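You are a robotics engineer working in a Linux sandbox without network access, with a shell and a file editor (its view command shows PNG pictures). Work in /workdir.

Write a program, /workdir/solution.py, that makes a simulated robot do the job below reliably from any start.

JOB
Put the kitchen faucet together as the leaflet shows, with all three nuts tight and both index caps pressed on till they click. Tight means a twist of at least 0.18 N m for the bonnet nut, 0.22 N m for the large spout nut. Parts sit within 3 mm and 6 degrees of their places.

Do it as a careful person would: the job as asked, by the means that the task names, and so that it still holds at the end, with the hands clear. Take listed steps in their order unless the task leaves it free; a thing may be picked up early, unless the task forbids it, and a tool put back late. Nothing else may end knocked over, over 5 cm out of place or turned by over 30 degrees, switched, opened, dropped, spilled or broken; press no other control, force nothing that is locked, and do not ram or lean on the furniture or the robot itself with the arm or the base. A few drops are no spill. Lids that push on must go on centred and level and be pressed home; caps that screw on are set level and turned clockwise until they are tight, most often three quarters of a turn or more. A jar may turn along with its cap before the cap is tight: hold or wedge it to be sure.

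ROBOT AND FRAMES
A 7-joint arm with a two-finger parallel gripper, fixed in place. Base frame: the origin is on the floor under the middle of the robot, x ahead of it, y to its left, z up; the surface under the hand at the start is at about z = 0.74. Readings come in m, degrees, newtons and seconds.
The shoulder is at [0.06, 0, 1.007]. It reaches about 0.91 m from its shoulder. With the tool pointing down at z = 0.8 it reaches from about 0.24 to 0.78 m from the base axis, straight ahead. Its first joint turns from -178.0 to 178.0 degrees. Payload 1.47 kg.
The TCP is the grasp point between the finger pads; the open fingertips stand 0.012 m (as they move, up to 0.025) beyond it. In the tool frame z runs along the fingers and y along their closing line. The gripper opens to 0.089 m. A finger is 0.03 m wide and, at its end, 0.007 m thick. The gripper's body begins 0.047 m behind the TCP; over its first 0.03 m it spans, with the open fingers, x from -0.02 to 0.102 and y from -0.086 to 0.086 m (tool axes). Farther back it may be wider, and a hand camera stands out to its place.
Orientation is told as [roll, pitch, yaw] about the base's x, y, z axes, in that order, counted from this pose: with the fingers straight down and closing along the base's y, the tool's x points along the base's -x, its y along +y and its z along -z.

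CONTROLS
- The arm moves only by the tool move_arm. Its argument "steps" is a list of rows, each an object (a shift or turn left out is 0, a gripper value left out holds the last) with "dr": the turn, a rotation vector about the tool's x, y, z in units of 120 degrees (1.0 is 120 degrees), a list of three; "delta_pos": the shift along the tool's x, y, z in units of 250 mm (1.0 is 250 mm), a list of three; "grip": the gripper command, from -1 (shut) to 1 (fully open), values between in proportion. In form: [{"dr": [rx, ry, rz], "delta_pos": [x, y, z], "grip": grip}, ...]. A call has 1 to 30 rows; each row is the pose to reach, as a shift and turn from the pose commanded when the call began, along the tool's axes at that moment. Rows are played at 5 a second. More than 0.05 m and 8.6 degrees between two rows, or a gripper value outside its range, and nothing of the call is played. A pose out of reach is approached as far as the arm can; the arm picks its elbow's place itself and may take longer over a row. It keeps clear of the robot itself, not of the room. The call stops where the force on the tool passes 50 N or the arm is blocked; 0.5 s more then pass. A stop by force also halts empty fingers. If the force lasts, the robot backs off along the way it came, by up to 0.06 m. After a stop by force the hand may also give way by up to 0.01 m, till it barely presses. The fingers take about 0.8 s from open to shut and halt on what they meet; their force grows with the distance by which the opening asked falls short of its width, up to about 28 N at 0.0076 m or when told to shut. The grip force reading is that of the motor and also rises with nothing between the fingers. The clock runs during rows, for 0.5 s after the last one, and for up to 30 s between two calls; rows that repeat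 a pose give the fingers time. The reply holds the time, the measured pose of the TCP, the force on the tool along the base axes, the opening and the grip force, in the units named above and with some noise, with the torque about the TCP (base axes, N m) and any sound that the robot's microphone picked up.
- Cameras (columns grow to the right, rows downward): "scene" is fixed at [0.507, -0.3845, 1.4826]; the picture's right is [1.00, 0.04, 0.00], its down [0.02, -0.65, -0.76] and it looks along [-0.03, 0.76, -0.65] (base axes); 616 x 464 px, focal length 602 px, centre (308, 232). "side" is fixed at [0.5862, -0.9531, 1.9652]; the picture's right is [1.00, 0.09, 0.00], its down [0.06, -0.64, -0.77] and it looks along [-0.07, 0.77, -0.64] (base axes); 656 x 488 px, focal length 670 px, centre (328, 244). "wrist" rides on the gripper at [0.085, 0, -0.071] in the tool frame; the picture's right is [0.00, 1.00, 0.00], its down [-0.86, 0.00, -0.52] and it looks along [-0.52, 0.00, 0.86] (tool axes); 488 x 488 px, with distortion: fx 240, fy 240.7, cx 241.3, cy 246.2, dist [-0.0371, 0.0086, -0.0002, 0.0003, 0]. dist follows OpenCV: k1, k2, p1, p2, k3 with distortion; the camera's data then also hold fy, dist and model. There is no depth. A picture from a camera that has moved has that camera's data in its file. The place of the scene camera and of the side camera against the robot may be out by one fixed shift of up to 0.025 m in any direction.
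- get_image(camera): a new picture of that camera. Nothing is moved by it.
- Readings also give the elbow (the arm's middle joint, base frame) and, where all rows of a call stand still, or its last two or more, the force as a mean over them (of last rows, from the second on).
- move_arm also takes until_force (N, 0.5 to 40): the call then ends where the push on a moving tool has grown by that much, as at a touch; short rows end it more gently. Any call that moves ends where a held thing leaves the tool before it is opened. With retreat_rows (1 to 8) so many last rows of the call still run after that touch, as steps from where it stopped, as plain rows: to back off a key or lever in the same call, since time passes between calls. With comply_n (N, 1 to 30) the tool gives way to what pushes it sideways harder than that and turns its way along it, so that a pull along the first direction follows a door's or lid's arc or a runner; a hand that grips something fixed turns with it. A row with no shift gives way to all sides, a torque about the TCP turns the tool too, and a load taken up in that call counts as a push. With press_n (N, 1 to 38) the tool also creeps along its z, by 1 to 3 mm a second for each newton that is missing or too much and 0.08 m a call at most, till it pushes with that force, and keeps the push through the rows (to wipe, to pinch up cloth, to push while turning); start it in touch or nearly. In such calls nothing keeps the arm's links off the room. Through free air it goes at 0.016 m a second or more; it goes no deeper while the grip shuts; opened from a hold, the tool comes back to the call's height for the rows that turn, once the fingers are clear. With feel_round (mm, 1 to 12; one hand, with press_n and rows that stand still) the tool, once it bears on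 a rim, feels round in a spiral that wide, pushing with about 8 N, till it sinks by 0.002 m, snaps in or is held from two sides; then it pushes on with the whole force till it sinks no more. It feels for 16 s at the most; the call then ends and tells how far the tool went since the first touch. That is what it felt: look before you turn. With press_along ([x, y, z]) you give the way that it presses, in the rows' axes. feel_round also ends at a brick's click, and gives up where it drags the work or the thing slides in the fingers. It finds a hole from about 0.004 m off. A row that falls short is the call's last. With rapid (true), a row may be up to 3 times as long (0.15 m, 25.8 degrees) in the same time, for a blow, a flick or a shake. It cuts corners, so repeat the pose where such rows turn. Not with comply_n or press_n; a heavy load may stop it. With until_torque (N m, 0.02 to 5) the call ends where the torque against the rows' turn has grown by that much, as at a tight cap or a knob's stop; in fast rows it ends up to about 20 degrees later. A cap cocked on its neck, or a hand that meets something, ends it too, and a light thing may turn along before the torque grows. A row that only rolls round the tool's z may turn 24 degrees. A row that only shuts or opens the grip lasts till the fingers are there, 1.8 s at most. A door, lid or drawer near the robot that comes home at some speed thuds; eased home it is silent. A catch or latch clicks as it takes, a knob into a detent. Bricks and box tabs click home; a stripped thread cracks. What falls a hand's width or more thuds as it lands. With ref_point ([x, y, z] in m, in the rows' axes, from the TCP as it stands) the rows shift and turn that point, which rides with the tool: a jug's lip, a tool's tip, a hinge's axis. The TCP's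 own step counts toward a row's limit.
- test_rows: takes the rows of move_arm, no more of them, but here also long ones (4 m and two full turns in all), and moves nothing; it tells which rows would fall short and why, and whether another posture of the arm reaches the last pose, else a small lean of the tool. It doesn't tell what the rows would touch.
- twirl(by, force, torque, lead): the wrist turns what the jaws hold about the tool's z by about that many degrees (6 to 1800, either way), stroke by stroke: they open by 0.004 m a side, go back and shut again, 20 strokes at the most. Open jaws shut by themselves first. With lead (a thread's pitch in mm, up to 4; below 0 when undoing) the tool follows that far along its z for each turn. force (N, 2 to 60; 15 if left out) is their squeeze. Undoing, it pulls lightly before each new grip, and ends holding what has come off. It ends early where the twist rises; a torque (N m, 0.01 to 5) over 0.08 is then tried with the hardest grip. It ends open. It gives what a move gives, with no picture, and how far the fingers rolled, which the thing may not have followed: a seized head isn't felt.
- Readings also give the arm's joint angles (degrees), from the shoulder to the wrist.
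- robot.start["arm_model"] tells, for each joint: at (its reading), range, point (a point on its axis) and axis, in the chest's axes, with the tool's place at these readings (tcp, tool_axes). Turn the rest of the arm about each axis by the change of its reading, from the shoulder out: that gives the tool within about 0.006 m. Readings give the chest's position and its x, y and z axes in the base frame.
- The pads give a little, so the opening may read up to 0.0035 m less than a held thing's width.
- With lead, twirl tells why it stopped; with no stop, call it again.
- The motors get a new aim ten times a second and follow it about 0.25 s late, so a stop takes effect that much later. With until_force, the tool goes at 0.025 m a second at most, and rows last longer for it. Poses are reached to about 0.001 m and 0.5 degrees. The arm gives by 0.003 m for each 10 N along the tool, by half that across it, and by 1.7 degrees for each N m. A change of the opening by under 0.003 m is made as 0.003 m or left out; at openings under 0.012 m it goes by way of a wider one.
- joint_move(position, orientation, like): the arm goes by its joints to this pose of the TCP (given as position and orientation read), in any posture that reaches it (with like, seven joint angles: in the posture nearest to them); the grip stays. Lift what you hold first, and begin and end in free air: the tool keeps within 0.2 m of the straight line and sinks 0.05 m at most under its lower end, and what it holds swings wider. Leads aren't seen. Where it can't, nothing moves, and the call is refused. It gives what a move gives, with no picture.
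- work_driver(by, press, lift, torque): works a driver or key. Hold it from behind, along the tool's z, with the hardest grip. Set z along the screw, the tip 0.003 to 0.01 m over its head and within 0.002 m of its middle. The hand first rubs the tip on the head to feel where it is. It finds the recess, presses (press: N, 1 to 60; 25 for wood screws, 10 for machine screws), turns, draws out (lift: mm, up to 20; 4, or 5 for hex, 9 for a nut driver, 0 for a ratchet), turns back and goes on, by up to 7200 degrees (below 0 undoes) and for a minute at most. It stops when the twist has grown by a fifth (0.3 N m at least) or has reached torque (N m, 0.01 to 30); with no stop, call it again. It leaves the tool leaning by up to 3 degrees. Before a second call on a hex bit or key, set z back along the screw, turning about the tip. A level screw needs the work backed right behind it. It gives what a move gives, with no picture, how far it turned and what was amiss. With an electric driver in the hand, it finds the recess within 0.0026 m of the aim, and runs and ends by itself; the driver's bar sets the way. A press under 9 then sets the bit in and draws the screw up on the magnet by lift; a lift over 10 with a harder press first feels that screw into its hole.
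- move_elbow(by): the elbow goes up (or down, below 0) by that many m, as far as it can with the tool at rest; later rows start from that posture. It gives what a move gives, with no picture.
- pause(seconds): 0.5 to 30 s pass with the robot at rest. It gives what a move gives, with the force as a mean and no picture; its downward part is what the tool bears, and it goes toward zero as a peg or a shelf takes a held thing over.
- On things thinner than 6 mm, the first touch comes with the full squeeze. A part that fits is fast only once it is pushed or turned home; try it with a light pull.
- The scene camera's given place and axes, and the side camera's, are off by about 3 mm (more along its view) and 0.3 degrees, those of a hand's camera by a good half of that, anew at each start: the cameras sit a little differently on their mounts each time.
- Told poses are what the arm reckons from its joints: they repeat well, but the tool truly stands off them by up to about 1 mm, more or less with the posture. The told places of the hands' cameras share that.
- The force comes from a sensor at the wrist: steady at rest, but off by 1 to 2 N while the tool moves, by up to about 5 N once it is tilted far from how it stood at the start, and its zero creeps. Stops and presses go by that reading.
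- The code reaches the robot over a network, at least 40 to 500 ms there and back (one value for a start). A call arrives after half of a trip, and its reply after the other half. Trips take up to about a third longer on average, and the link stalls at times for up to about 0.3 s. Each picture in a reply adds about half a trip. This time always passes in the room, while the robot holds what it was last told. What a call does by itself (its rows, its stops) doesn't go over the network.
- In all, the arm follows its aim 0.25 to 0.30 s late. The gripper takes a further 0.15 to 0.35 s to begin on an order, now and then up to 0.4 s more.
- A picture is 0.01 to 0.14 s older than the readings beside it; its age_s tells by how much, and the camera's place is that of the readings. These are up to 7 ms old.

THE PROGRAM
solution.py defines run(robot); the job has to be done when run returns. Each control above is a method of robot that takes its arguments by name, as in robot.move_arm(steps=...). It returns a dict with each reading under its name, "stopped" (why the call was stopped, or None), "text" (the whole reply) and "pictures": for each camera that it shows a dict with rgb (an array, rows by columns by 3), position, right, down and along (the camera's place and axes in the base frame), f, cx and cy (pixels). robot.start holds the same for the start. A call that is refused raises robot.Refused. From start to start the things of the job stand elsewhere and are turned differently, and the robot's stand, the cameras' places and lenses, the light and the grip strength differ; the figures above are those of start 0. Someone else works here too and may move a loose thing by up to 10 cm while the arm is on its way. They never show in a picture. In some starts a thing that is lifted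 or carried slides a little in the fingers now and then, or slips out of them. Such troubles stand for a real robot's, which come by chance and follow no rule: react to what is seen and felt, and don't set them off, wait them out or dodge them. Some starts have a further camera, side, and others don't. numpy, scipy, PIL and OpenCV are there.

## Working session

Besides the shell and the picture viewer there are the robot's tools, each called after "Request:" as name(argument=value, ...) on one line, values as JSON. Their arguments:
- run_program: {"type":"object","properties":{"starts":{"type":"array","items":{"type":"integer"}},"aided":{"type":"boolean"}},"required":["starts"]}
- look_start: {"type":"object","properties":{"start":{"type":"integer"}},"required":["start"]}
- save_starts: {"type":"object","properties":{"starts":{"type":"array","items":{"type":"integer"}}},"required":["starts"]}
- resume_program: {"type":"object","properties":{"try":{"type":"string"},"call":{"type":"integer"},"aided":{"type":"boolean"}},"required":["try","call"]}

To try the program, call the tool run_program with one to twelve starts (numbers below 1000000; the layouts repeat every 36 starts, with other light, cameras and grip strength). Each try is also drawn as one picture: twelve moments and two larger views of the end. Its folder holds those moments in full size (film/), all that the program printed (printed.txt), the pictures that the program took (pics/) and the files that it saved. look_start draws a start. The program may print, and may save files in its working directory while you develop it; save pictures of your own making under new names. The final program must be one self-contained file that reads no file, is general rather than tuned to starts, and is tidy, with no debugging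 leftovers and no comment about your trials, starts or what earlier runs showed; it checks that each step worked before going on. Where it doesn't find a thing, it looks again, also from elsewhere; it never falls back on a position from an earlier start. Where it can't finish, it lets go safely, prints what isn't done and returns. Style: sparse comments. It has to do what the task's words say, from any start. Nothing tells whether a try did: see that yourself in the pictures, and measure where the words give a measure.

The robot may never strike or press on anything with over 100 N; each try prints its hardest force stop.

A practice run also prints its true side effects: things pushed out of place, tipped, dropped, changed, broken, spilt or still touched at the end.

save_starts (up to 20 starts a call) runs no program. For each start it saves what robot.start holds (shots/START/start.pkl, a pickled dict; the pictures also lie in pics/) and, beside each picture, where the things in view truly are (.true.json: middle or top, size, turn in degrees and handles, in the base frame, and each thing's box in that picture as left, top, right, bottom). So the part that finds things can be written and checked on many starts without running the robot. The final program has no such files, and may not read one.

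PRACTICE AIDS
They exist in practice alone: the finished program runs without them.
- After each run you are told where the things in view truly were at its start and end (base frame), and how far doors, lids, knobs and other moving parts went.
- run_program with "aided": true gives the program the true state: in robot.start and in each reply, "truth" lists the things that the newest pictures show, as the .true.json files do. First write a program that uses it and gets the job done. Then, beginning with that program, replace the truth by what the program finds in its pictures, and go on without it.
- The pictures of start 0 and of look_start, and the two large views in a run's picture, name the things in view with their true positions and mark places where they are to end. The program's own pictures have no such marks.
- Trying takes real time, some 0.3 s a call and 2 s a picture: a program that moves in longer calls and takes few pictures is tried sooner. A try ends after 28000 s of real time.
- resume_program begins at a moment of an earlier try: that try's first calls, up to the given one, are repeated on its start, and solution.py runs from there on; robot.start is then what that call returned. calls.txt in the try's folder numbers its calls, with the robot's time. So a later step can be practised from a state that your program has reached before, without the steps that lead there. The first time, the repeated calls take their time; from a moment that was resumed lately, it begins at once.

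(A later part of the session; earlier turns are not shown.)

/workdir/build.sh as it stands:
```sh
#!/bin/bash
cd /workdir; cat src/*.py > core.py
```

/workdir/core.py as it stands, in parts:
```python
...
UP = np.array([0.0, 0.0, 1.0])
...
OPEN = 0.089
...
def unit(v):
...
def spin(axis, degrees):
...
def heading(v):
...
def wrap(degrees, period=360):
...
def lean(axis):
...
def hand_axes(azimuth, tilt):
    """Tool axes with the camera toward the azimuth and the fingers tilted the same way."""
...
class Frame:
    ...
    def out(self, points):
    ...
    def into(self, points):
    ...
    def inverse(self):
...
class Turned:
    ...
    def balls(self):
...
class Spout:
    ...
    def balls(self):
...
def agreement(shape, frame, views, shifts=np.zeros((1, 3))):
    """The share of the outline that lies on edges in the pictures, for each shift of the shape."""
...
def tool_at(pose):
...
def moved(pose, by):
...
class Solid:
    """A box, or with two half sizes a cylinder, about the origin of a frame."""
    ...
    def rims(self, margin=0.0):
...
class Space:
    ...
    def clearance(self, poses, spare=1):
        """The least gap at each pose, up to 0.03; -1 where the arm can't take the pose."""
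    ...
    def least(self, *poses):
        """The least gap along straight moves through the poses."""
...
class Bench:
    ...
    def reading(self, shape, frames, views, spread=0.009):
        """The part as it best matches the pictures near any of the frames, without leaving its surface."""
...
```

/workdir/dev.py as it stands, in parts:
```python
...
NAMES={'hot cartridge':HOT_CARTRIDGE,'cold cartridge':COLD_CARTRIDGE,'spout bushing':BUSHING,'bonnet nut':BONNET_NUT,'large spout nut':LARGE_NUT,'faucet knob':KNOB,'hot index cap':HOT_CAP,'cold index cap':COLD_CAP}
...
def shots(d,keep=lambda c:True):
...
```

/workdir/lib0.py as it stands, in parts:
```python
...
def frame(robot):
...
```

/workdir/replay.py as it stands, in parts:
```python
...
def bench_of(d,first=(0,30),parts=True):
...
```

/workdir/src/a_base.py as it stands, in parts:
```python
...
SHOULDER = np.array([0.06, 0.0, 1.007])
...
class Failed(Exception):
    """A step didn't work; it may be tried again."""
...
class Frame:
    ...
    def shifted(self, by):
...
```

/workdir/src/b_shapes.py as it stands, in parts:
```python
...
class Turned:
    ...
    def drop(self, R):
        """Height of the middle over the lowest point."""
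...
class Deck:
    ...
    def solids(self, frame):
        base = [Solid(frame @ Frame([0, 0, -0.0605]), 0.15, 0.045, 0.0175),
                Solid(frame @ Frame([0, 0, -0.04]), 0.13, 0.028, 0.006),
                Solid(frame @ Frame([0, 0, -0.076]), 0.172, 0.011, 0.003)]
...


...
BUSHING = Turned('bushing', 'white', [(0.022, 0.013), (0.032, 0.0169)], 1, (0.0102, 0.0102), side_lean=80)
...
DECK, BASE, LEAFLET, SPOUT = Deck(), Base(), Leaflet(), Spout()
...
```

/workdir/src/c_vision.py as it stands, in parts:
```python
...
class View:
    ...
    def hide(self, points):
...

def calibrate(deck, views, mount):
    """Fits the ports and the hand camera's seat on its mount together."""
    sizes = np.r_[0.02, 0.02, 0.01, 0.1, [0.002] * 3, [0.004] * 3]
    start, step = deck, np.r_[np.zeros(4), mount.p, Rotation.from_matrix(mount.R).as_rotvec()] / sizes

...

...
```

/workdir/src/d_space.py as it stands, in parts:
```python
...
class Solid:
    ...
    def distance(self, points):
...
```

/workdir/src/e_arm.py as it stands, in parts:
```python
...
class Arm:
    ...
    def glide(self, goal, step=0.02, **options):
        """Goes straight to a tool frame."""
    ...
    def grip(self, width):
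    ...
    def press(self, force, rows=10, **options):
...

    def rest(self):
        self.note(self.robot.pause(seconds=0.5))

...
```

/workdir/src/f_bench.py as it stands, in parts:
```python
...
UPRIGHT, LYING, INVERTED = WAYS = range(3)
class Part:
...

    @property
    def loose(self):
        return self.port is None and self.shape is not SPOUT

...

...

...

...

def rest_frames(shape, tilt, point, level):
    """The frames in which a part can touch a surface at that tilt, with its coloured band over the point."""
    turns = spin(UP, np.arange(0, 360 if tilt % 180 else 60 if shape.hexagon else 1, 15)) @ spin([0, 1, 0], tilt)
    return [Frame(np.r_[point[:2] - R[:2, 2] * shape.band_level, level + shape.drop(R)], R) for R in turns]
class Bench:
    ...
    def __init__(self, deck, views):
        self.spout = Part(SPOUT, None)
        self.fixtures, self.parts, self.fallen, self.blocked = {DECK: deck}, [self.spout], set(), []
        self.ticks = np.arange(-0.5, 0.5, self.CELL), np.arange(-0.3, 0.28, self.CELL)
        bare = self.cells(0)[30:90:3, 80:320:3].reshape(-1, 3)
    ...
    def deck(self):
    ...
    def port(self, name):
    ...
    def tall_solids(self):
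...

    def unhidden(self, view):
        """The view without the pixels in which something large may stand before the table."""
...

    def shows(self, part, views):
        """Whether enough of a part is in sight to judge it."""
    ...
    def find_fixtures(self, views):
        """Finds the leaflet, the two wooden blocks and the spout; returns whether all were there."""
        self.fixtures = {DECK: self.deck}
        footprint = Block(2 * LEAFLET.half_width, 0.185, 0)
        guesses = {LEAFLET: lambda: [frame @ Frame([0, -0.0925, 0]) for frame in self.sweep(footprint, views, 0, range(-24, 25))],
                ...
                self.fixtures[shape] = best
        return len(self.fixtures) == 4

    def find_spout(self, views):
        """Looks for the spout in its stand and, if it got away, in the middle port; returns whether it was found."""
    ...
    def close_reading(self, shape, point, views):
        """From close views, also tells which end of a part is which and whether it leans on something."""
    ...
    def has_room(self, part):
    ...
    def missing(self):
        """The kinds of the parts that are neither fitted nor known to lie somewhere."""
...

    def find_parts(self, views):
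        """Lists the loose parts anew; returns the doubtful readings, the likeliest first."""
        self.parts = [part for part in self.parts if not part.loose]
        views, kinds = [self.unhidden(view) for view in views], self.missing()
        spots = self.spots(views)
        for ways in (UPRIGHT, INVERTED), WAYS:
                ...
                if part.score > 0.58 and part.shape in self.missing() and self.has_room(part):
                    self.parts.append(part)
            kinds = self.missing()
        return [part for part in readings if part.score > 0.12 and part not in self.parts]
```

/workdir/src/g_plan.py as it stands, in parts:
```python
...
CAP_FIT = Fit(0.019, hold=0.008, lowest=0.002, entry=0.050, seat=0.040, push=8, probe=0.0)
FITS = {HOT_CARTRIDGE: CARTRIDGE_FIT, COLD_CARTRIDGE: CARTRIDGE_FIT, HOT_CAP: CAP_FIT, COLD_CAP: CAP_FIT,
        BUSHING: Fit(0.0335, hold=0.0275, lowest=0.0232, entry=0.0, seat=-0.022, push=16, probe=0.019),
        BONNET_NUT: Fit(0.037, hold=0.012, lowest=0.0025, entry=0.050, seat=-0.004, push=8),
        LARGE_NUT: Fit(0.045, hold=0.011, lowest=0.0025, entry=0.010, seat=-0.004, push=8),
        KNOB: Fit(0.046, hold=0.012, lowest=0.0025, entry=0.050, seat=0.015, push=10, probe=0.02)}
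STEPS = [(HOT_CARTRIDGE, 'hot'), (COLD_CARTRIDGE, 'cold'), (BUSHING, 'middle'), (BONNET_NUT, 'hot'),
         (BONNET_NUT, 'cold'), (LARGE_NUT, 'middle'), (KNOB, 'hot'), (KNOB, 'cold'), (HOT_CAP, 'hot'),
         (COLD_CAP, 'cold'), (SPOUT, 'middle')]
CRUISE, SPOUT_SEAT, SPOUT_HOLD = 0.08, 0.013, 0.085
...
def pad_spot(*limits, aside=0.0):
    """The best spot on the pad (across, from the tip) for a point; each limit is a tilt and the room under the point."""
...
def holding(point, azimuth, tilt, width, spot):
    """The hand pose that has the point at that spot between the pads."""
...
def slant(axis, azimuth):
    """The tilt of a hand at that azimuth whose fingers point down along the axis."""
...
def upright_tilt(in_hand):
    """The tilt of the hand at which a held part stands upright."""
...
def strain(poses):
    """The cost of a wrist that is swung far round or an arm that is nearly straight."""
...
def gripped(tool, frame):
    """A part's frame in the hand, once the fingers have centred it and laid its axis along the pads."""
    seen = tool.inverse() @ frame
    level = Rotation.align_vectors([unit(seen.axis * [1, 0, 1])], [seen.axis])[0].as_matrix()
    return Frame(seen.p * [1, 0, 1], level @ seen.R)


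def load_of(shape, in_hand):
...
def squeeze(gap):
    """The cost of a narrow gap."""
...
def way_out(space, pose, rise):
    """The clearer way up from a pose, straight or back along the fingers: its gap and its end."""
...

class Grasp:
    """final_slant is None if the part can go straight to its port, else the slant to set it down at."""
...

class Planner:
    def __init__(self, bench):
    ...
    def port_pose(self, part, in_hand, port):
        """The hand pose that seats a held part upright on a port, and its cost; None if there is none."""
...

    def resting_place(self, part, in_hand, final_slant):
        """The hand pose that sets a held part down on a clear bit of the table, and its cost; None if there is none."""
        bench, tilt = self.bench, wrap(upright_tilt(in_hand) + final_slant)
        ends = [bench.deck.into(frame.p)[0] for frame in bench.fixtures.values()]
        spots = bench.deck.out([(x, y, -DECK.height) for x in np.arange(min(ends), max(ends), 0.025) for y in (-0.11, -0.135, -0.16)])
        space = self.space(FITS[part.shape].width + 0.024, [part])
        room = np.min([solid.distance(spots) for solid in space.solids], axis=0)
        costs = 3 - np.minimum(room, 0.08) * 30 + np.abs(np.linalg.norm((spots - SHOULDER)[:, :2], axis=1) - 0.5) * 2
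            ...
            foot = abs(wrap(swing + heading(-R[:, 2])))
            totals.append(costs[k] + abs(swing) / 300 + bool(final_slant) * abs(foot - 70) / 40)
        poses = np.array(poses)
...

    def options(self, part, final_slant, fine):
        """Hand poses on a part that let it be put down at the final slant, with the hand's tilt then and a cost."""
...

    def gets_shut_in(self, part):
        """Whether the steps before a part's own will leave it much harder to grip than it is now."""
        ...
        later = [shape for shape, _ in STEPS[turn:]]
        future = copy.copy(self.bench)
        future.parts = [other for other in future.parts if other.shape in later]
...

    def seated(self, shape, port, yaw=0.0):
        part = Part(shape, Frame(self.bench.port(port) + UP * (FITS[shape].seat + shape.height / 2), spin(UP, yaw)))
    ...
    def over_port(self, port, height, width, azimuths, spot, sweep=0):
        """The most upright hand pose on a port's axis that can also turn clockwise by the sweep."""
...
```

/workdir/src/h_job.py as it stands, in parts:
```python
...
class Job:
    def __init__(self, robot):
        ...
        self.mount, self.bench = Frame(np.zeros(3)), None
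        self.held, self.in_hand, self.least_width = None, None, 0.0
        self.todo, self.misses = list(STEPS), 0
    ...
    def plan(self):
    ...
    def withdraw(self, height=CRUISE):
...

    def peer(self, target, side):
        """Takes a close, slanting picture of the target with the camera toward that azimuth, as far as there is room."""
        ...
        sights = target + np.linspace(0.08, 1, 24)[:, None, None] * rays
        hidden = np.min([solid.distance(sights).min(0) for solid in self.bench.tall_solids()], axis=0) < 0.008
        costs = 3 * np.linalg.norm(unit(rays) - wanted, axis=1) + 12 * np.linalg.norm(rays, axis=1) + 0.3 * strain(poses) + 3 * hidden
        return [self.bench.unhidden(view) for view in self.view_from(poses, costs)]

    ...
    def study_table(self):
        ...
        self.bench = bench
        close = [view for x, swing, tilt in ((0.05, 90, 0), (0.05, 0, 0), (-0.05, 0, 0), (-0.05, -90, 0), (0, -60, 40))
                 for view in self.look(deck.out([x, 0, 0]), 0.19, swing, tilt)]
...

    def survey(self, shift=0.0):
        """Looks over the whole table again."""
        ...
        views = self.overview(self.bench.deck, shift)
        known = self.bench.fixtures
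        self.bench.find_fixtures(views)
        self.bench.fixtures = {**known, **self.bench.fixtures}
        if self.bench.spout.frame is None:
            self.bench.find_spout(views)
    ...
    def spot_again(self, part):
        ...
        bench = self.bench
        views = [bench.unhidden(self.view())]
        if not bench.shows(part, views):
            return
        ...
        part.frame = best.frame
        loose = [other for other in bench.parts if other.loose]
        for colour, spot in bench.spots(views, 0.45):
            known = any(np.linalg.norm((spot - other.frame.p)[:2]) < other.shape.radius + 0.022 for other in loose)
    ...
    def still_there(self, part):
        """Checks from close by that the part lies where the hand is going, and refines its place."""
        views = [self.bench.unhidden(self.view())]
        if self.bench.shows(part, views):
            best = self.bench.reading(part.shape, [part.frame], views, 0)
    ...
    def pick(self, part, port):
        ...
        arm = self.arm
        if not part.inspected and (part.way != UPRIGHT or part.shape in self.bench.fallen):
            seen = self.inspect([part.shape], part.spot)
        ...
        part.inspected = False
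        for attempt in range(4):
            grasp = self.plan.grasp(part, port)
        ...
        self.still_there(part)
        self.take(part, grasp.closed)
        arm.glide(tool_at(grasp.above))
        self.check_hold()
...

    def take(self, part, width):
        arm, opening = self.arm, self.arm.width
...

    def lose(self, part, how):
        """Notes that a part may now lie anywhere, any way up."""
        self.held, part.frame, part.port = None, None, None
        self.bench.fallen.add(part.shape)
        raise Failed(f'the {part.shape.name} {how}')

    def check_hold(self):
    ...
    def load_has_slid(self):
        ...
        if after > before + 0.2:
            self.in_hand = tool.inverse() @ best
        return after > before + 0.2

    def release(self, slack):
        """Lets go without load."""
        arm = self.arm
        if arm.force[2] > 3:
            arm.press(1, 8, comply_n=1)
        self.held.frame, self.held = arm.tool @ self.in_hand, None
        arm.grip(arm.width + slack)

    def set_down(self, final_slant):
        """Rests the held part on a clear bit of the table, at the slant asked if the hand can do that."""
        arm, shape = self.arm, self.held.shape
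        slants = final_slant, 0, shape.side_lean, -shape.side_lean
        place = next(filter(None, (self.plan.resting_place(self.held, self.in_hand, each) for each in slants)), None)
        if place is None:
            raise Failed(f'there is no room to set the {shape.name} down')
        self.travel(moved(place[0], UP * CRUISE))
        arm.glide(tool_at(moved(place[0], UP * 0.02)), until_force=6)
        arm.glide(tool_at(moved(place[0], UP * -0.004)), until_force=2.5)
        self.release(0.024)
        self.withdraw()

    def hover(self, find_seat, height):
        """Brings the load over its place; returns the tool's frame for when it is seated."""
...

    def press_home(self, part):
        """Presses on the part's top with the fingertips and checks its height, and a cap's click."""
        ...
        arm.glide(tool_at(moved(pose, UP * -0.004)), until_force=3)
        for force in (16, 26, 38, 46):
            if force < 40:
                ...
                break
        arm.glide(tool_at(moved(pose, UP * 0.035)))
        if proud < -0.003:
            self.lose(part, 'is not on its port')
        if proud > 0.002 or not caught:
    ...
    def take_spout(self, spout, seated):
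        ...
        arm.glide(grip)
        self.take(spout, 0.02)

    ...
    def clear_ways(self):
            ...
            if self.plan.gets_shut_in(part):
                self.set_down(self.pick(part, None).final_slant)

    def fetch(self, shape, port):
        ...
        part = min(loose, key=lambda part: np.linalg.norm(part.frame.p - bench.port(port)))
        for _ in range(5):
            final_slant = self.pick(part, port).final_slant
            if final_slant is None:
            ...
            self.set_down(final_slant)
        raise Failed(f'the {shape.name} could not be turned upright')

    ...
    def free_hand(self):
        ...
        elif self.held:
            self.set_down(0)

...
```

```bash
cd /workdir && rm -rf tmp/src_bak_2 && cp -r src tmp/src_bak_2 && python - <<'E'
import re
def sub(f,a,b):
    s=open(f).read(); assert s.count(a)==1,(f,s.count(a),a); open(f,'w').write(s.replace(a,b))
def between(f,a,b,new):
    s=open(f).read(); i=s.index(a); j=s.index(b,i); open(f,'w').write(s[:i]+new+s[j:])
G='src/g_plan.py'
sub(G,'''    seen = tool.inverse() @ frame
    level =''','''    seen = tool.inverse() @ frame
    if abs(seen.axis[1]) > 0.7:
        return Frame(seen.p * [1, 0, 1], seen.R)
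    level =''')
between(G,'class Grasp:','class Planner:','''class Aim:
    """What a grasp is for: to seat a part on a port, to set it down at a slant, or to move it by its two ends."""

    def __init__(self, part, port=None, slant=0.0, endwise=False):
        self.part, self.port, self.slant, self.endwise = part, port, slant, endwise
        shape = part.shape
        self.least = self.most = self.width = FITS[shape].width
        if endwise:
            self.least = shape.height
            self.most = self.width = np.ptp(part.frame.out(shape.rims[:, :3]) @ unit(part.frame.axis * [1, 1, 0]))
        elif shape.hexagon:
            self.most = 2 * shape.radius
            self.width = self.most if part.lying else self.least
        elif shape is BUSHING and part.way == INVERTED:
            self.least = self.most = self.width = 2 * shape.radii[0]


def aims_for(part, port):
    """What may be done with a part, the most useful first. A squat part left at a slant topples the rest of the way."""
    side = part.shape.side_lean
    if part.way == UPRIGHT:
        return [Aim(part, port)] * bool(port) + [Aim(part)]
    if part.way == INVERTED:
        return [Aim(part, slant=share * (180 - side)) for share in (1, 0.85, 0.73, 0)]
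    return [Aim(part, slant=slant) for slant in ((0, 31, side) if side == 90 else (0, side))] + [Aim(part, endwise=True)]


class Grasp:
    def __init__(self, aim, pose, above, opening, final_tilt, gap, cost):
        self.aim, self.pose, self.above, self.opening = aim, pose, above, opening
        self.final_tilt, self.gap, self.cost = final_tilt, gap, cost


''')
sub(G,'''    def resting_place(self, part, in_hand, final_slant):
        """The hand pose that sets a held part down on a clear bit of the table, and its cost; None if there is none."""
        bench, tilt = self.bench, wrap(upright_tilt(in_hand) + final_slant)
''','''    def resting_place(self, part, in_hand, tilt, width):
        """The hand pose that sets a held part down on a clear bit of the table, and its cost; None if there is none."""
        bench = self.bench
''')
sub(G,"space = self.space(FITS[part.shape].width + 0.024, [part])\n        room","space = self.space(min(width + 0.024, OPEN), [part])\n        room")
sub(G,"bool(final_slant) * abs(foot - 70) / 40","(abs(R[2, 2]) < 0.6) * abs(foot - 70) / 40")
between(G,'    def options(self','    def gets_shut_in','''    def options(self, aim, fine):
        """Hand poses on a part that serve the aim, each with the hand's tilt at the end and a cost."""
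        part, shape, fit = aim.part, aim.part.shape, FITS[aim.part.shape]
        flip = -1 if part.way == INVERTED else 1
        axis, hold = flip * part.frame.axis, 0 if aim.endwise else fit.hold - shape.height / 2
        point = part.frame.p + axis * hold
        if part.lying:
            azimuths = [(heading(axis) + a + 90 * aim.endwise + skew, abs(skew) / 15)
                        for a in (0, 180) for skew in ((0, -8, 8) if fine else (0,))]
        elif shape.hexagon:
            azimuths = [(part.frame.yaw + a + skew, abs(skew) / 25)
                        for a in range(30, 390, 60) for skew in (range(-20, 21, 5) if fine else (0,))]
        else:
            azimuths = [(self.bench.deck.yaw + a, 0) for a in range(0, 360, (10, 4, 2)[fine])]
        tilts = {-42, -34, -25, -15, -6, 0, 10, 20, 30, 38, 45, 53, 61}.union(((), range(-10, 55, 5), range(-10, 55, 2))[fine])
        asides = (0.0, 0.005, -0.005, 0.01, -0.01) if fine else (0.0,)
        under = shape.drop(part.frame.R) + hold * axis[2]
        at_rest = shape.drop(flip * spin([0, 1, 0], aim.slant)) + hold * np.cos(np.radians(aim.slant))
        beyond = fit.hold - fit.lowest if aim.port else 0.0165
        found = []
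        for (azimuth, cost), tilt, aside, final_slant in itertools.product(azimuths, tilts, asides, {aim.slant, -aim.slant}):
            own = round(wrap(tilt - slant(axis, azimuth)))
            final = tilt if aim.endwise else wrap(own + final_slant)
            limits = [(tilt, round(under - 0.0025, 4))] + [(final, at_rest - 0.0025), (own, beyond)] * (not aim.endwise)
            spot = pad_spot(*limits, aside=aside) if abs(final) <= 62 else None
            if spot and (aside == 0 or spot != pad_spot(*limits)):
                cost += (abs(tilt) + abs(final)) / 60 + 0.5 * (tilt < 0) + 60 * abs(aside) + abs(own) ** 3 / 4e5
                pose = holding(point, azimuth, tilt, aim.width, spot)
                found.append((pose, final, cost))
                if fine and shape is not BUSHING and part.way == UPRIGHT:
                    found.append((moved(pose, UP * 0.003), final, cost + 0.4))
        return found

    def openings(self, aim, options, fine):
        """The free options, each with its cost, gap, hand pose, tilt at the end and opening, the best first.

        Off centre, one finger first slides the part away from whatever crowds it.
        """
        part, (poses, finals, costs) = aim.part, (np.array(column) for column in zip(*options))
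        costs, found = costs + strain(poses), []
        shoves = (0.008, -0.008, 0.016, -0.016, 0.023, -0.023) if fine and (part.way != UPRIGHT or part.shape.height < 0.03) else ()
        ways = [(0.024, 0, 0), (0.011, 0, 0.3)] + [(0.011, aside, 0.9) for aside in shoves]
        for slack, aside, risk in ways + [(0.006, aside, risk + 0.8) for _, aside, risk in ways[1:] if fine]:
            opening = min(aim.width + slack + 2 * abs(aside), OPEN)
            trials = poses.copy()
            trials[:, :3] += hand_axes(poses[:, 3], poses[:, 4])[:, :, 1] * np.sign(aside) * (opening - aim.width - slack) / 2
            gaps = np.minimum(*(self.space(width, [part]).clearance(trials, 0.5) for width in (opening, aim.width)))
            for pose in self.bench.blocked:
                gaps -= 0.004 * (np.abs(trials - pose) < [0.006, 0.006, 0.006, 5, 5]).all(1)
            found += [(costs[k] + risk, gaps[k], trials[k], finals[k], opening) for k in np.flatnonzero(gaps > -0.003)]
            best = np.argsort(costs - 400 * gaps)[:900]
            poses, finals, costs = poses[best], finals[best], costs[best]
        return sorted(found, key=lambda row: row[0] + squeeze(row[1]))[:400]

    def best_grasp(self, aim, fine):
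        """The best free grasp with which the part can also be put where it is to go."""
        part, options, places, best = aim.part, self.options(aim, fine), {}, None
        for cost, gap, pose, final, opening in self.openings(aim, options, fine) if options else ():
            if best and cost + squeeze(gap) + min(found[1] for found in places.values() if found) >= best.cost:
                break
            in_hand = gripped(tool_at(pose), part.frame)
            if final not in places:
                places[final] = self.port_pose(part, in_hand, aim.port) if aim.port else self.resting_place(part, in_hand, final, aim.width)
            if places[final] is None:
                continue
            space = self.space(opening, [part])
            lowest = min(space.lowest(pose), part.frame.p[2] - part.shape.drop(part.frame.R))
            way, above = way_out(space, pose, self.bench.level + CRUISE - lowest)
            carried = self.space(aim.width, [part], load_of(part.shape, in_hand), floor=-1)
            if way > -0.003 and carried.least(pose, above) > min(carried.clearance(pose)[0], way, 0.004) - 0.002:
                gap = min(gap, way + 0.002)
                if best is None or cost + squeeze(gap) + places[final][1] < best.cost:
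                    best = Grasp(aim, pose, above, opening, final, gap, cost + squeeze(gap) + places[final][1])
        return best

    def grasp(self, part, port):
        """A grasp that takes the part to its port, or else sets it down better; None if there is none."""
        best = None
        for aim in aims_for(part, port):
            grasp = None
            for fine, needed in enumerate((1, 0.007, 0.001)):
                if grasp is None or grasp.gap < needed:
                    grasp = self.best_grasp(aim, fine) or grasp
            if grasp and (best is None or grasp.gap > best.gap + 0.0015):
                best = grasp
            if best and best.gap > 0.003:
                break
        return best

    def ease(self, part, port=None):
        grasp = self.grasp(part, port)
        return grasp.gap if grasp else -0.005

    def with_parts(self, parts):
        bench = copy.copy(self.bench)
        bench.parts = parts
        return Planner(bench)

    def crowder(self, part, port):
        """A neighbour that had better be moved before the part is gripped, if there is one."""
        near = [other for other in self.bench.parts
                if other.loose and other is not part and np.linalg.norm(other.frame.p - part.frame.p) < 0.075]
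        gap = self.ease(part, port) if near else np.inf
        if gap < 0.002 and self.with_parts([other for other in self.bench.parts if other not in near]).ease(part, port) > gap + 0.002:
            gains = [self.with_parts([each for each in self.bench.parts if each is not other]).ease(part, port) for other in near]
            return next((near[k] for k in np.argsort(gains)[::-1] if self.ease(near[k]) > gap + 0.001), None)

''')
between(G,'        future = copy.copy(self.bench)','    def seated','''        future = [other for other in self.bench.parts if other.shape in later] + [self.seated(*step) for step in STEPS[:turn]]
        then = self.with_parts(future).ease(part, STEPS[turn][1])
        return then < 0.004 and self.ease(part) > then + 0.002

''')
F='src/f_bench.py'
between(F,'''
    @property
    def width(self):''','''

def rest_frames''','')
sub('src/b_shapes.py','Solid(frame @ Frame([0, 0, -0.04]), 0.13, 0.028, 0.006)','Solid(frame @ Frame([0, 0, -0.037]), 0.13, 0.028, 0.009)')
E
sed -n 1,32p src/f_bench.py; cat t8.py
```

```text
# ---------------------------------------------------------------- what lies where

UPRIGHT, LYING, INVERTED = WAYS = range(3)


class Part:
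    def __init__(self, shape, frame, score=0.0):
        self.shape, self.frame, self.score = shape, frame, score
        self.port, self.turned, self.inspected = None, 0.0, False

    @property
    def loose(self):
        return self.port is None and self.shape is not SPOUT

    @property
    def spot(self):
        return self.frame.out(UP * self.shape.band_level)

    @property
    def way(self):
        return int(np.searchsorted([35, 145], lean(self.frame.axis)))

    @property
    def lying(self):
        return self.way == LYING


def rest_frames(shape, tilt, point, level):
    """The frames in which a part can touch a surface at that tilt, with its coloured band over the point."""
    turns = spin(UP, np.arange(0, 360 if tilt % 180 else 60 if shape.hexagon else 1, 15)) @ spin([0, 1, 0], tilt)
# offline grasp planning on the true layouts
from dev import *
import tools
def world(i):
    T=tools.truth(i); deck=true_deck(T).shifted([0,0,.078])
    B=Bench.__new__(Bench); B.blocked=[]; L=[t for t in T if 'leaf' in t['name']]
    lx=deck.into(L[0]['centre'])[0] if L else 0
    B.fixtures={DECK:deck,LEAFLET:deck@Frame([lx,.083,-.078]),RACK:deck@Frame([-.28,-.035,-.053]),SPOUT_STAND:deck@Frame([.28,.015,-.04])}
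    B.parts=[Part(SPOUT,deck@Frame([.28,.015,-.04],spin([1,0,0],1.8)))]
    for sh,fr,t in true_parts(T):
        if t['tilt']>45: fr=Frame(fr.p,spin(UP,t['yaw'])@spin([0,1,0],81))
        else: fr.p[2]=.74+sh.height/2
        B.parts.append(Part(sh,fr))
    return B
def desc(g): return 'w%.0f:'%((g.opening-g.closed)*1e3)*int(g.opening-g.closed>.025)+'%d/%d%s%s'%(g.pose[3]-heading(g.pose[:3]-SHOULDER),g.pose[4],'' if g.gap>.008 else '(%.0f)'%(g.gap*1e3),'' if g.final_slant is None else 'S%d'%g.final_slant)
if __name__=='__main__':
  for i in eval(sys.argv[1]):
    B=world(i); P=Planner(B); out=[]; t0=time.time()
    for p in B.parts[1:]:
        if P.gets_shut_in(p):
            g=P.grasp(p,None); ih=gripped(tool_at(g.pose),p.frame); p.frame=tool_at(P.resting_place(p,ih,g.final_slant)[0])@ih; out.append('CLEAR %s %s;'%(p.shape.name,desc(g)))
    for sh,port in STEPS:
        try:
            if sh is SPOUT:
                h=P.spout_hold(B.parts[0],Frame(B.port('middle')+UP*.013,B.deck.R)); q=pose_near(h); out.append('sp %d/%d'%(wrap(q[3]-90),q[4])); continue
            L=[p for p in B.parts if p.shape is sh and p.loose]
            if not L: out.append('?'); continue
            p=min(L,key=lambda part: np.linalg.norm(part.frame.p-B.port(port)))
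            g=P.grasp(p,port); out.append(desc(g) if g else 'FAIL[%s %s]'%(sh.name,B.deck.into(p.frame.p)[:2].round(3)))
            f=FITS[sh]; p.port=port; p.frame=P.seated(sh,port).frame
            if sh.hexagon: q=P.over_port(port,.005,f.width+.02,np.arange(30,390,60),lambda t:pad_spot((t,f.hold-.002)),75)
            else: q=P.over_port(port,f.seat+sh.height,f.probe,range(0,360,15),lambda t:(-.0145*(t>0),0))
            if q[4]: out[-1]+='^%d'%q[4]
        except Failed as e: out.append('FAIL '+str(e))
    print(i,' '.join(out),'%.0fs'%(time.time()-t0),flush=True)
```

```bash
cd /workdir && cat > ed.py <<'E'
def sub(f,a,b):
    f='src/'+f; s=open(f).read(); assert s.count(a)==1,(f,s.count(a),a); open(f,'w').write(s.replace(a,b))
def span(f,a,b,new):
    f='src/'+f; s=open(f).read(); assert s.count(a)==1,(f,s.count(a),a); i=s.index(a); j=s.index(b,i); open(f,'w').write(s[:i]+new+s[j:])
A,B,C,D,E,F,G,H='a_base.py b_shapes.py c_vision.py d_space.py e_arm.py f_bench.py g_plan.py h_job.py'.split()
E
python - <<'E'
from ed import *
sub(F,'''        self.port, self.turned, self.inspected = None, 0.0, False''','''        self.port, self.turned, self.sure = None, 0.0, False''')
sub(F,'''        self.fixtures, self.parts, self.fallen, self.blocked = {DECK: deck}, [self.spout], set(), []
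''','''        self.fixtures, self.parts = {DECK: deck}, [self.spout]
        self.fallen, self.blocked, self.inspected = set(), [], []
''')
span(F,'    def unhidden(self, view):','    def shows(','''    def unhidden(self, view, point=None, part=None):
        """The view without the pixels in which something large may hide the table, or anything a part near a point."""
        view, solids = copy.copy(view), self.tall_solids()
        if point is not None:
            sight = np.linspace(point, view.camera.p, 30)
            solids = [solid for solid in self.solids([part]) if solid.distance(sight).argmin()]
        view.clear = view.clear.copy()
        for solid in solids:
            view.hide(solid.rims(0.002))
        return view

''')
sub(F,'''        self.fixtures = {DECK: self.deck}
        footprint''','''        known, self.fixtures = self.fixtures, {DECK: self.deck}
        footprint''')
sub(F,'''        return len(self.fixtures) == 4''','''        self.fixtures = {**known, **self.fixtures}
        return len(self.fixtures) == 4''')
span(F,'    def find_parts(self, views):','        views, kinds =','''    def find_parts(self, views):
        """Lists the loose parts anew; returns the doubtful readings, the least inspected and likeliest first."""
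        former = [Part(part.shape, part.frame, 0.4) for part in self.parts if part.loose and part.frame]
        self.parts = [part for part in self.parts if not part.loose]
''')
sub(F,'''                    self.parts.append(part)
            kinds = self.missing()
        return [part for part in readings if part.score > 0.12 and part not in self.parts]''','''                    part.sure = part.way == UPRIGHT and part.shape not in self.fallen
                    self.parts.append(part)
            kinds = self.missing()
        doubtful = [part for part in readings + former if part.score > 0.12 and self.has_room(part)]
        return sorted(doubtful, key=lambda part: sum(np.linalg.norm(part.spot - spot) < 0.02 for spot in self.inspected) - part.score)''')
sub(C,'''def calibrate(deck, views, mount):
    """Fits the ports and the hand camera's seat on its mount together."""
    sizes = np.r_[0.02, 0.02, 0.01, 0.1,''','''def calibrate(deck, views, mount, height_doubt=0.01):
    """Fits the ports and the hand camera's seat on its mount together."""
    sizes = np.r_[0.02, 0.02, height_doubt, 0.1,''')
sub(E,'''    def rest(self):''','''    def ease(self):
        if self.force[2] > 3:
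            self.press(1, 8, comply_n=1)

    def rest(self):''')

sub(H,'''        self.held, self.in_hand, self.least_width = None, None, 0.0''','''        self.held, self.in_hand, self.least_width, self.rest_tilt = None, None, 0.0, 0.0''')
sub(H,'''    def peer(self, target, side):''','''    def peer(self, target, side, part):''')
sub(H,'''        hidden = np.min([solid.distance(sights).min(0) for solid in self.bench.tall_solids()], axis=0) < 0.008''',
'''        hidden = np.min([solid.distance(sights).min(0) for solid in self.bench.solids([part])], axis=0) < 0.008''')
sub(H,'''self.bench.unhidden(view) for view in self.view_from(poses, costs)]''','''self.bench.unhidden(view, target, part) for view in self.view_from(poses, costs)]''')
span(H,'''        close = [view for x, swing''','''    def survey(''','''        views += [view for x, swing, tilt in ((0.05, 90, 0), (0.05, 0, 0), (-0.05, 0, 0), (-0.05, -90, 0), (0, -60, 40))
                  for view in self.look(deck.out([x, 0, 0]), 0.19, swing, tilt)]
        bench.fixtures[DECK], self.mount = calibrate(deck, views, self.mount)
        bench.fixtures[DECK], self.mount = calibrate(bench.deck.shifted(UP * self.feel_height()), views, self.mount, 0.00003)
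        bench.find_fixtures(views)
        bench.find_spout(views)
        self.list_parts(views)

    def feel_height(self):
        """How much higher the ports stand by touch than by sight."""
        pose = self.touch(min(('hot', 'cold'), key=lambda port: np.linalg.norm(self.bench.port(port) - SHOULDER)), 0, 0.019)
        self.arm.press(4, 8)
        higher = self.arm.tool.p[2] - pose[2]
        self.arm.glide(tool_at(moved(pose, UP * 0.035)))
        if abs(higher) > 0.007:
            raise Failed('the port is not where it was seen')
        return higher

    def inspect(self, guess, shapes):
        """Looks closely from several sides at what rests near a guess; None if it is none of the shapes."""
        def best_of(views):
            return max((self.bench.close_reading(shape, point, views) for shape in shapes), key=lambda part: part.score)

        self.open_to(OPEN)
        point, radial = guess.spot, heading(guess.spot - SHOULDER)
        self.bench.inspected.append(point)
        views = self.peer(point, radial - 55, guess) + self.peer(point, radial + 55, guess)
        best = best_of(views)
        if best.lying and best.score > 0.2:
            best = best_of(views + [view for end in (0, 180) for view in self.peer(point, heading(best.frame.axis) + end, guess)])
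        best.sure = True
        return best if best.score > 0.28 else None

    def make_sure(self, part):
        if not part.sure:
            seen = self.inspect(part, [part.shape])
            if seen is None:
                raise Failed(f'the {part.shape.name} is not where it was')
            part.frame, part.sure = seen.frame, True

    def list_parts(self, views):
        bench = self.bench
        for guess in bench.find_parts(views)[:8]:
            alike = [shape for shape in dict.fromkeys(bench.missing()) if shape.hue == guess.shape.hue]
            if alike and bench.has_room(guess):
                part = self.inspect(guess, alike) or guess.score > 0.45 and guess
                if part and part.shape in alike and bench.has_room(part):
                    part.sure = True
                    bench.parts.append(part)

''')
sub(H,'''        known = self.bench.fixtures
        self.bench.find_fixtures(views)
        self.bench.fixtures = {**known, **self.bench.fixtures}
''','''        self.bench.find_fixtures(views)
''')
sub(H,'''        views = [bench.unhidden(self.view())]
        if not bench.shows(part, views):''','''        view = self.view()
        views = [bench.unhidden(view, part.frame.p, part)]
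        if not bench.shows(part, views):''')
sub(H,'''        loose = [other for other in bench.parts if other.loose]
        for colour''','''        loose, views = [other for other in bench.parts if other.loose and other.frame], [bench.unhidden(view)]
        for colour''')
sub(H,'''        views = [self.bench.unhidden(self.view())]
        if self.bench.shows(part, views):''','''        views = [self.bench.unhidden(self.view(), part.frame.p, part)]
        if self.bench.shows(part, views):''')
span(H,'''        if not part.inspected and (part.way''','''        for attempt in range(4):''','''        self.make_sure(part)
''')
sub(H,'''        self.take(part, grasp.closed)
''','''        self.take(part, grasp.aim.least, grasp.aim.most)
        self.rest_tilt = grasp.final_tilt
''')
span(H,'    def take(self, part, width):','    def lose(','''    def take(self, part, least, most):
        arm, opening = self.arm, self.arm.width
        arm.grip(0)
        if not least - 0.0035 < arm.width < most + 0.003:
            arm.grip(opening)
            raise Failed(f'the {part.shape.name} was not gripped properly')
        self.held, self.in_hand, self.least_width = part, gripped(arm.tool, part.frame), least - 0.0045

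''')
sub(H,'''        self.bench.fallen.add(part.shape)
''','''        self.bench.fallen.add(part.shape)
        self.bench.inspected.clear()
''')
sub(H,'''            self.in_hand = tool.inverse() @ best
''','''            self.in_hand = tool.inverse() @ best
            self.rest_tilt = upright_tilt(self.in_hand)
''')
span(H,'    def release(self, slack):','    def hover(','''    def release(self, slack):
        self.arm.ease()
        self.held.frame, self.held.sure, self.held = self.arm.tool @ self.in_hand, False, None
        self.arm.grip(self.arm.width + slack)

    def set_down(self):
        """Rests the held part on a clear bit of the table, as it was meant to if the hand can do that."""
        arm, part = self.arm, self.held
        places = (self.plan.resting_place(part, self.in_hand, tilt, arm.width) for tilt in (self.rest_tilt, arm.pose[4], 0, 30))
        place = next(filter(None, places), None)
        if place is None:
            raise Failed(f'there is no room to set the {part.shape.name} down')
        self.travel(moved(place[0], UP * CRUISE))
        arm.glide(tool_at(moved(place[0], UP * 0.02)), until_force=6)
        arm.glide(tool_at(moved(place[0], UP * -0.004)), until_force=2.5)
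        self.release(0.024)
        self.withdraw()

''')
span(H,'    def press_home(self, part):','        for force in (16','''    def touch(self, port, height, opening):
        """Lowers the fingertips onto what stands that high over a port; returns the pose at which they should meet it."""
        pose = self.plan.over_port(port, height, opening, range(0, 360, 15), lambda tilt: (-0.0145 * (tilt > 0), 0))
        self.arm.grip(opening)
        self.travel(moved(pose, UP * 0.03))
        self.arm.glide(tool_at(moved(pose, UP * 0.008)), until_force=6)
        self.arm.glide(tool_at(moved(pose, UP * -0.004)), until_force=3)
        return pose

    def press_home(self, part):
        """Presses on the part's top with the fingertips and checks its height, and a cap's click."""
        arm, fit = self.arm, FITS[part.shape]
        self.withdraw(DECK.height + fit.entry + part.shape.height + 0.005 if fit is CAP_FIT else CRUISE)
        pose = self.touch(part.port, fit.seat + part.shape.height, fit.probe)
''')
sub(H,'''                break
        arm.glide(tool_at(moved(pose, UP * 0.035)))
''','''                break
        arm.ease()
        arm.glide(tool_at(moved(pose, UP * 0.035)))
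''')
sub(H,'self.take(spout, 0.02)','self.take(spout, 0.02, 0.02)')
sub(H,'''                self.set_down(self.pick(part, None).final_slant)''','''                self.pick(part, None)
                self.set_down()''')
span(H,'''        for _ in range(5):
            final_slant''','''        raise Failed(f'the {shape.name} could not''','''        for _ in range(7):
            self.make_sure(part)
            crowder = self.plan.crowder(part, port)
            if crowder:
                self.pick(crowder, None)
                part.sure = False
            elif self.pick(part, port).aim.port:
                self.arm.sounds.clear()
                self.insert(port)
                return part
            self.set_down()
''')
sub(H,'            self.set_down(0)','            self.set_down()')
E
./build.sh && python - <<'E'
import re
s=open('t8.py').read()
s=s[:s.index('def desc')]+'''def desc(g): return 'w%.0f:'%((g.opening-g.aim.width)*1e3)*int(g.opening-g.aim.width>.025)+'%d/%d%s%s'%(g.pose[3]-heading(g.pose[:3]-SHOULDER),g.pose[4],'' if g.gap>.008 else '(%.0f)'%(g.gap*1e3),'' if g.aim.port else 'E' if g.aim.endwise else 'S%d>%d'%(g.aim.slant,g.final_tilt))
'''+s[s.index("if __name__"):].replace("P.resting_place(p,ih,g.final_slant)","P.resting_place(p,ih,g.final_tilt,g.aim.width)").replace("g=P.grasp(p,port); out","c=P.crowder(p,port); out+=['CROWD '+c.shape.name] if c else []; g=P.grasp(p,port); out")
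open('t8.py','w').write(s)
E
(python t8.py "range(0,18)" > tmp/o1.txt 2>&1 & python t8.py "range(18,36)" > tmp/o2.txt 2>&1; wait); cat tmp/o1.txt tmp/o2.txt | grep -E "FAIL|CROWD|CLEAR|\(|Error|S[0-9]" | cut -c1-230
```

```text
0 -4/10 -4/10(8) -1/0 -22/0 -29/0 -39/0 0/0 -3/0 -2/0 4/0 sp -70/59 5s
4 1/0 -2/0 0/0 -15/0 -22/0 w44:-9/5(8) -2/0 0/0 -3/0 -2/10 sp -70/59 18s
5 2/0 -4/0 -32/0 164/0 29/0 -18/0 -2/0 -25/20 -13/0 w52:-12/35(2) sp -80/59 13s
8 CLEAR hot cap 0/10(3)S0>10; 0/0 -3/0 -1/0 -6/0 11/10 7/0 3/0 -3/0 -4/0 -19/0 sp -70/59 58s
9 0/0 2/0 0/0 -13/0 -12/0 -99/0(7) 2/0 -35/45 1/0 -3/0 sp -70/59 5s
18 -3/0 1/10^15 2/10 77/0(7) -11/10^22 15/10 -4/0 -82/10^15 0/0 34/38^15 sp -70/59 10s
19 0/0 2/0^8 0/0 16/0 -27/20 -18/0 4/0 -17/20(7) -3/0 19/10^8 sp -70/59 5s
20 -3/0 0/10^15 -2/0 0/0 28/10^15 -6/0 10/0 1/20^8 w57:-1/0(8) 30/10^15 sp -70/59 19s
30 -1/0 3/0 15/0 -2/0 -13/0 0/0 -29/0 6/0 18/0 5/0(6) sp -70/59 19s
32 -2/0 3/0 -4/0 -29/0 19/0(7) -22/0 -33/0 -27/0 -2/0 -34/0 sp 70/59 18s
33 2/0 3/0 -3/0 15/0 -14/0(7) -21/0 -3/0 -4/0 -4/20 26/30 sp -70/59 5s
34 3/0 3/0 -3/0 -25/0 28/0 -18/0(8) -4/0 3/0 0/0 -163/-6(3) sp -80/59 40s
35 1/0 -27/0S81>0^8 3/10 -13/0 -18/0 -1/0 3/0 0/0 13/10 -25/10^8 sp -70/59 5s
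```

```bash
cd /workdir && cat > t63.py <<'E'
# offline chains of regrasps for fallen parts
from t8 import *
def settle(shape,fr,level):
    a=lean(fr.axis); t=0 if a<45 else 180 if a>125 else shape.side_lean
    R=spin(UP,heading(fr.axis) if t%180 else fr.yaw)@spin([0,1,0],t); return Frame(np.r_[fr.p[:2],level+shape.drop(R)],R)
def chain(B,p,port):
    P=Planner(B); out=[]; worst=1
    for k in range(7):
        c=P.crowder(p,port); q=c or p; g=P.grasp(q,None if c else port)
        if g is None: return out+['NONE'],-1
        out.append(('C:' if c else '')+desc(g)); worst=min(worst,g.gap)
        if g.aim.port: return out,worst
        ih=gripped(tool_at(g.pose),q.frame); q.frame=settle(q.shape,tool_at(P.resting_place(q,ih,g.final_tilt,g.aim.width)[0])@ih,B.level)
    return out+['LOOP'],-1
def place(B,shape,tilt,rng,wall):
    solids=B.solids(); bl=shape.balls()
    while True:
        xy=[rng.uniform(-.34,.3),rng.uniform(-.17,.09)]; yaw=rng.uniform(0,360)
        R=spin(UP,yaw)@spin([0,1,0],tilt); fr=Frame(np.r_[B.deck.out(xy+[0])[:2],B.level+shape.drop(R)],R)
        if abs(xy[0])<.2 and xy[1]>.085: continue
        pts=fr.out(shape.rims[:,:3]); d=min(s.distance(pts).min() for s in solids); d0=min(s.distance(fr.p) for s in solids)
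        if d0>.005 and ((0<d<.002) if wall else d>.03): return fr
if __name__=='__main__':
    rng=np.random.default_rng(int(sys.argv[1])); wall=int(sys.argv[2])
    for rep in range(int(sys.argv[3])):
      for k in eval(sys.argv[4]):
        shape,port=STEPS[k]
        for tilt in (shape.side_lean,180)[:1+('cart' not in shape.name)]:
            i=int(rng.integers(35)); B=world(i); P=Planner(B)
            for sh,po in STEPS[:k]:
                L=[p for p in B.parts if p.shape is sh and p.loose]
                if L: L[0].port=po; L[0].frame=P.seated(sh,po).frame
            L=[p for p in B.parts if p.shape is shape and p.loose]
            if not L: continue
            p=L[0]; p.frame=None; p.frame=place(B,shape,tilt,rng,wall); at=(B.deck.into(p.frame.p)[:2]*1e3).round(); hd=wrap(heading(p.frame.axis)-B.deck.yaw); t0=time.time()
            o,w=chain(B,p,port); print('BAD' if w<.001 else 'ok ',i,shape.name,tilt,at,round(hd),' '.join(o),'%.0fs'%(time.time()-t0),flush=True)
E
(timeout 550 python t63.py 1 0 2 "[0,2,3,5,6,8]" > tmp/o1.txt 2>&1 & timeout 550 python t63.py 2 1 3 "[0,2,3,5,6,8]" > tmp/o2.txt 2>&1; wait); cat tmp/o1.txt tmp/o2.txt | cut -c1-200
```

```text
ok  16 hot cartridge 81 [ 268. -133.] 27 82/20E 44/61S0>-20 0/10 6s
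ok  17 bushing 80 [-184. -103.] 71 -18/-25S0>55 1/0 1s
ok  31 bushing 180 [ 45. -95.] -33 40/53S100>-47 -82/53S0>-27 0/0 1s
ok  9 bonnet nut 90 [-179. -150.] 32 109/53S0>-37 -30/0 0s
ok  12 bonnet nut 180 [  25. -129.] 28 -84/45S90>-45 -61/61S0>-29 -30/0 0s
ok  18 large nut 90 [119. -98.] 93 w37:26/0(5)S31>59 -29/10 1s
ok  0 large nut 180 [ 261. -164.] 88 -50/45S90>-45 82/61S0>-29 -10/0 0s
ok  1 knob 90 [-109. -146.] -99 w27:-166/0S31>59 4/0 1s
ok  1 knob 180 [-171.  -95.] 80 45/45S90>-45 -61/61S0>-29 -3/0 1s
ok  9 hot cap 90 [-280.   80.] -44 -150/-6S31>53 -3/0 0s
ok  26 hot cap 180 [220. -61.] 75 41/53S65>-12 -61/53S31>-6 3/0 3s
ok  11 hot cartridge 81 [-169.  -96.] -18 62/38S0>-43 -3/0 0s
ok  12 bushing 80 [ -21. -160.] -15 81/45S0>-35 0/0 0s
ok  26 bushing 180 [193. -77.] 25 40/53S100>-47 -81/45S0>-35 -33/0 0s
ok  21 bonnet nut 90 [-165.  -96.] 71 136/20S31>-39 -30/0 1s
ok  28 bonnet nut 180 [ 283. -126.] -94 71/53S90>-37 61/61S0>-29 29/0 0s
ok  13 large nut 90 [ 295. -159.] -17 118/45S0>-45 50/0 0s
ok  1 large nut 180 [  -9. -137.] -126 79/45S90>-45 -61/61S0>-29 -30/0 0s
ok  17 knob 90 [ 255. -109.] -54 73/61S0>-29 1/0 1s
ok  18 knob 180 [ -22. -123.] -19 39/45S90>-45 -61/61S0>-29 3/0 1s
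ok  25 hot cap 90 [ -94. -108.] 58 -22/0(8)S31>59 24/0 1s
ok  11 hot cap 180 [-316. -143.] -126 1/-6S65>59 81/53S31>-6 -3/0 3s
ok  29 hot cartridge 81 [251. -48.] -65 w57:59/53(6)S0>-28 3/0 1s
ok  9 bushing 80 [-302. -116.] -112 -49/61S0>-19 -3/0 0s
ok  33 bushing 180 [88. 65.] -3 -158/-15(6)S73>58 82/53S0>-27 -4/0 23s
ok  26 bonnet nut 90 [ 57. -70.] -154 56/5E -71/45S0>-45 50/0 20s
ok  20 bonnet nut 180 [-231.  -19.] 118 -106/-15S76>61 81/61S0>-29 -30/0 7s
ok  28 large nut 90 [-324. -157.] -78 w27:-11/12S31>-47 -30/0 3s
ok  13 large nut 180 [-280.   58.] 84 w44:25/30(2)S76>-46 -81/53S0>-37 10/0 43s
BAD 30 knob 90 [-51.  58.] -87 NONE 12s
ok  19 knob 180 [ 99. -69.] -166 w43:34/45(4)S90>-45 -61/61S0>-29 3/0 4s
BAD 2 hot cap 90 [289.  61.] 175 NONE 1s
ok  11 hot cap 180 [120.  56.] -87 w43:-162/-5(2)S0>-5 -3/-6S65>59 81/53S31>-6 -3/0 19s
ok  16 hot cartridge 81 [186.   8.] 73 15/0S81>0 82/61S0>-20 0/10 1s
ok  12 bushing 80 [-175.   35.] 45 42/5(6)E 64/61S0>-19 0/0 5s
ok  12 bushing 180 [-269. -113.] -90 w57:142/-42(4)S100>58 82/53S0>-27 0/0 5s
ok  25 bonnet nut 90 [-209. -143.] -69 w46:18/-25(6)S90>-25 -61/53S0>-37 -10/0 3s
ok  23 bonnet nut 180 [-306. -115.] -34 w27:-54/45(5)S90>-45 -81/45S0>-45 10/0 5s
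BAD 27 large nut 90 [41. 67.] 102 w27:10/12(0)S90>12 82/61S0>-29 -30/0 5s
ok  22 large nut 180 [-225.  -82.] 9 105/45S90>-45 -61/53S0>-37 29/0 3s
ok  15 knob 90 [-239.   66.] 55 129/10(7)S90>10 -61/61S0>-29 0/0 3s
ok  22 knob 180 [ 187. -123.] 117 76/45S90>-45 -61/53S0>-37 0/0 1s
BAD 4 hot cap 90 [120.  58.] 135 NONE 8s
BAD 18 hot cap 180 [149.  55.] -128 NONE 11s
ok  24 hot cartridge 81 [ 248. -130.] 120 -110/38S0>-43 4/0 0s
ok  33 bushing 80 [ 224. -116.] -124 3/15(6)S80>15 -62/61S0>-19 -4/0 3s
ok  21 bushing 180 [-7. 63.] 110 -3/10(5)S0>10 45/53S100>-47 82/61S0>-19 4/0 33s
ok  30 bonnet nut 90 [-309.   42.] 128 19/0S31>59 -29/10 0s
ok  34 bonnet nut 180 [-176. -123.] -44 82/45S90>-45 -81/53S0>-37 -29/0 0s
ok  15 large nut 90 [251. -87.] -101 111/-25(5)E -92/53S0>-37 30/0 17s
ok  3 large nut 180 [-285. -121.] 13 -15/-34(5)S90>56 -82/45S0>-45 -10/0 3s
BAD 31 knob 90 [98. 64.] 118 NONE 6s
ok  1 knob 180 [231. -40.] -65 -30/45(5)S90>-45 -61/61S0>-29 -3/0 4s
BAD 14 hot cap 90 [-245.   33.] -98 w57:92/10(1)E -79/53S31>-6 4/0 7s
BAD 23 hot cap 180 [154.  71.] -48 w57:5/24(-2)S0>24 0/-6S65>59 81/53S31>-6 -2/0 15s
```

```bash
cd /workdir && python - <<'E'
from ed import *
sub(G,"if abs(final) <= 62 else None","if -44 <= final <= 62 else None")
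E
./build.sh; cat replay.py; cat > t64.py <<'E'
from replay import *
pos=[];neg=[]
for d in ['025_start72','024_start101','024_start113','024_start116']:
    B=bench_of(d)[0] if isinstance(bench_of(d),tuple) else bench_of(d)
    V=shots('runs/'+d,keep=lambda c:c['tag'].endswith('still_there'))
    for v in V:
        T=[t for t in v.c['truth'] if t['name'] in NAMES and t['centre'][2]<.79]
        if not T: continue
        t=min(T,key=lambda t:np.linalg.norm((v.tool.p+v.tool.axis*.03-t['centre'])[:2])); sh=NAMES[t['name']]
        tilt=0 if t['tilt']<20 else sh.side_lean
        p=B.reading(sh,rest_frames(sh,tilt,np.array(t['centre']),B.level),[v],.0036)
        a=agreement(sh,p.frame,[v])[0]; pos.append((p.score,a))
        if p.score<.35: print(d,v.n,sh.name,t['tilt'],round(p.score,2),round(a,2))
        q=B.reading(sh,[p.frame.shifted(v.tool.R[:,0]*[1,1,0]*.055)],[B.unhidden(v)],0); neg.append((q.score,agreement(sh,q.frame,[B.unhidden(v)])[0]))
print(np.percentile(pos,[0,5,50],axis=0).round(2)); print(np.percentile(neg,[50,80,90,95],axis=0).round(2))
E
python t64.py
```

```text
# rebuild the bench from a run's pictures
from dev import *
def bench_of(d,first=(0,30),parts=True):
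    S=pickle.load(open('runs/'+d+'/shots.pkl','rb')); c=[c for c in S if c.get('deck')][-1]; deck=Frame(*c['deck']); m=Frame(*c['mount']); del S
    V=shots('runs/'+d,keep=lambda c:'study_table' in c['tag'])
    for v in V: v.correct(m)
    B=Bench(deck,V[:8]); B.find_fixtures(V[:8]); B.find_spout(V[:8])
    if parts: B.find_parts(V)
    return B,V
def view_of(c):
    v=View(c['pic'],Frame(c['p'],c['R']),c['w']); v.correct(Frame(*c['mount'])); v.rgb=c['pic']['rgb']; v.c=c; v.n=c['n']; return v
def dropped(st):
    F,sp,wood,tint,S=pickle.load(open('tmp/drops.pkl','rb'))[st]; V=[view_of(c) for c in S]
    B=Bench(F[0],V[:7]); B.fixtures=dict(zip((DECK,LEAFLET,RACK,SPOUT_STAND),F)); B.spout.frame=sp; B.fallen={s for s,_ in STEPS}
    T={}
    for v in V:
        for t in v.c['truth']:
            if t['name'] in NAMES and t['centre'][2]>.7: T[t['name'],tuple(np.round(t['centre'],2))]=t
    return B,V,list(T.values())
def inspection(f):
    F,sp,wood,tint,aim,t,C=pickle.load(open(f,'rb')); V=[view_of(c) for c in C]
    B=Bench.__new__(Bench); B.fixtures=dict(zip((DECK,LEAFLET,RACK,SPOUT_STAND),F)); B.spout=Part(SPOUT,sp); B.parts=[B.spout]; B.fallen={s for s,_ in STEPS}; B.wood,B.wood_tint=wood,tint; B.blocked=[]
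    return B,[B.unhidden(v) for v in V],aim,t
025_start72 320 bonnet nut 90 0.0 0.5
025_start72 355 bonnet nut 90 0.0 0.6
025_start72 390 bonnet nut 90 0.0 0.57
025_start72 425 bonnet nut 90 0.0 0.52
025_start72 512 bonnet nut 90 0.0 0.56
025_start72 575 bonnet nut 90 0.0 0.57
025_start72 639 bonnet nut 90 0.0 0.59
025_start72 704 bonnet nut 90 0.0 0.58
[[0.   0.4 ]
 [0.   0.48]
 [0.57 0.59]]
[[0.   0.06]
 [0.   0.09]
 [0.   0.11]
 [0.09 0.12]]
```

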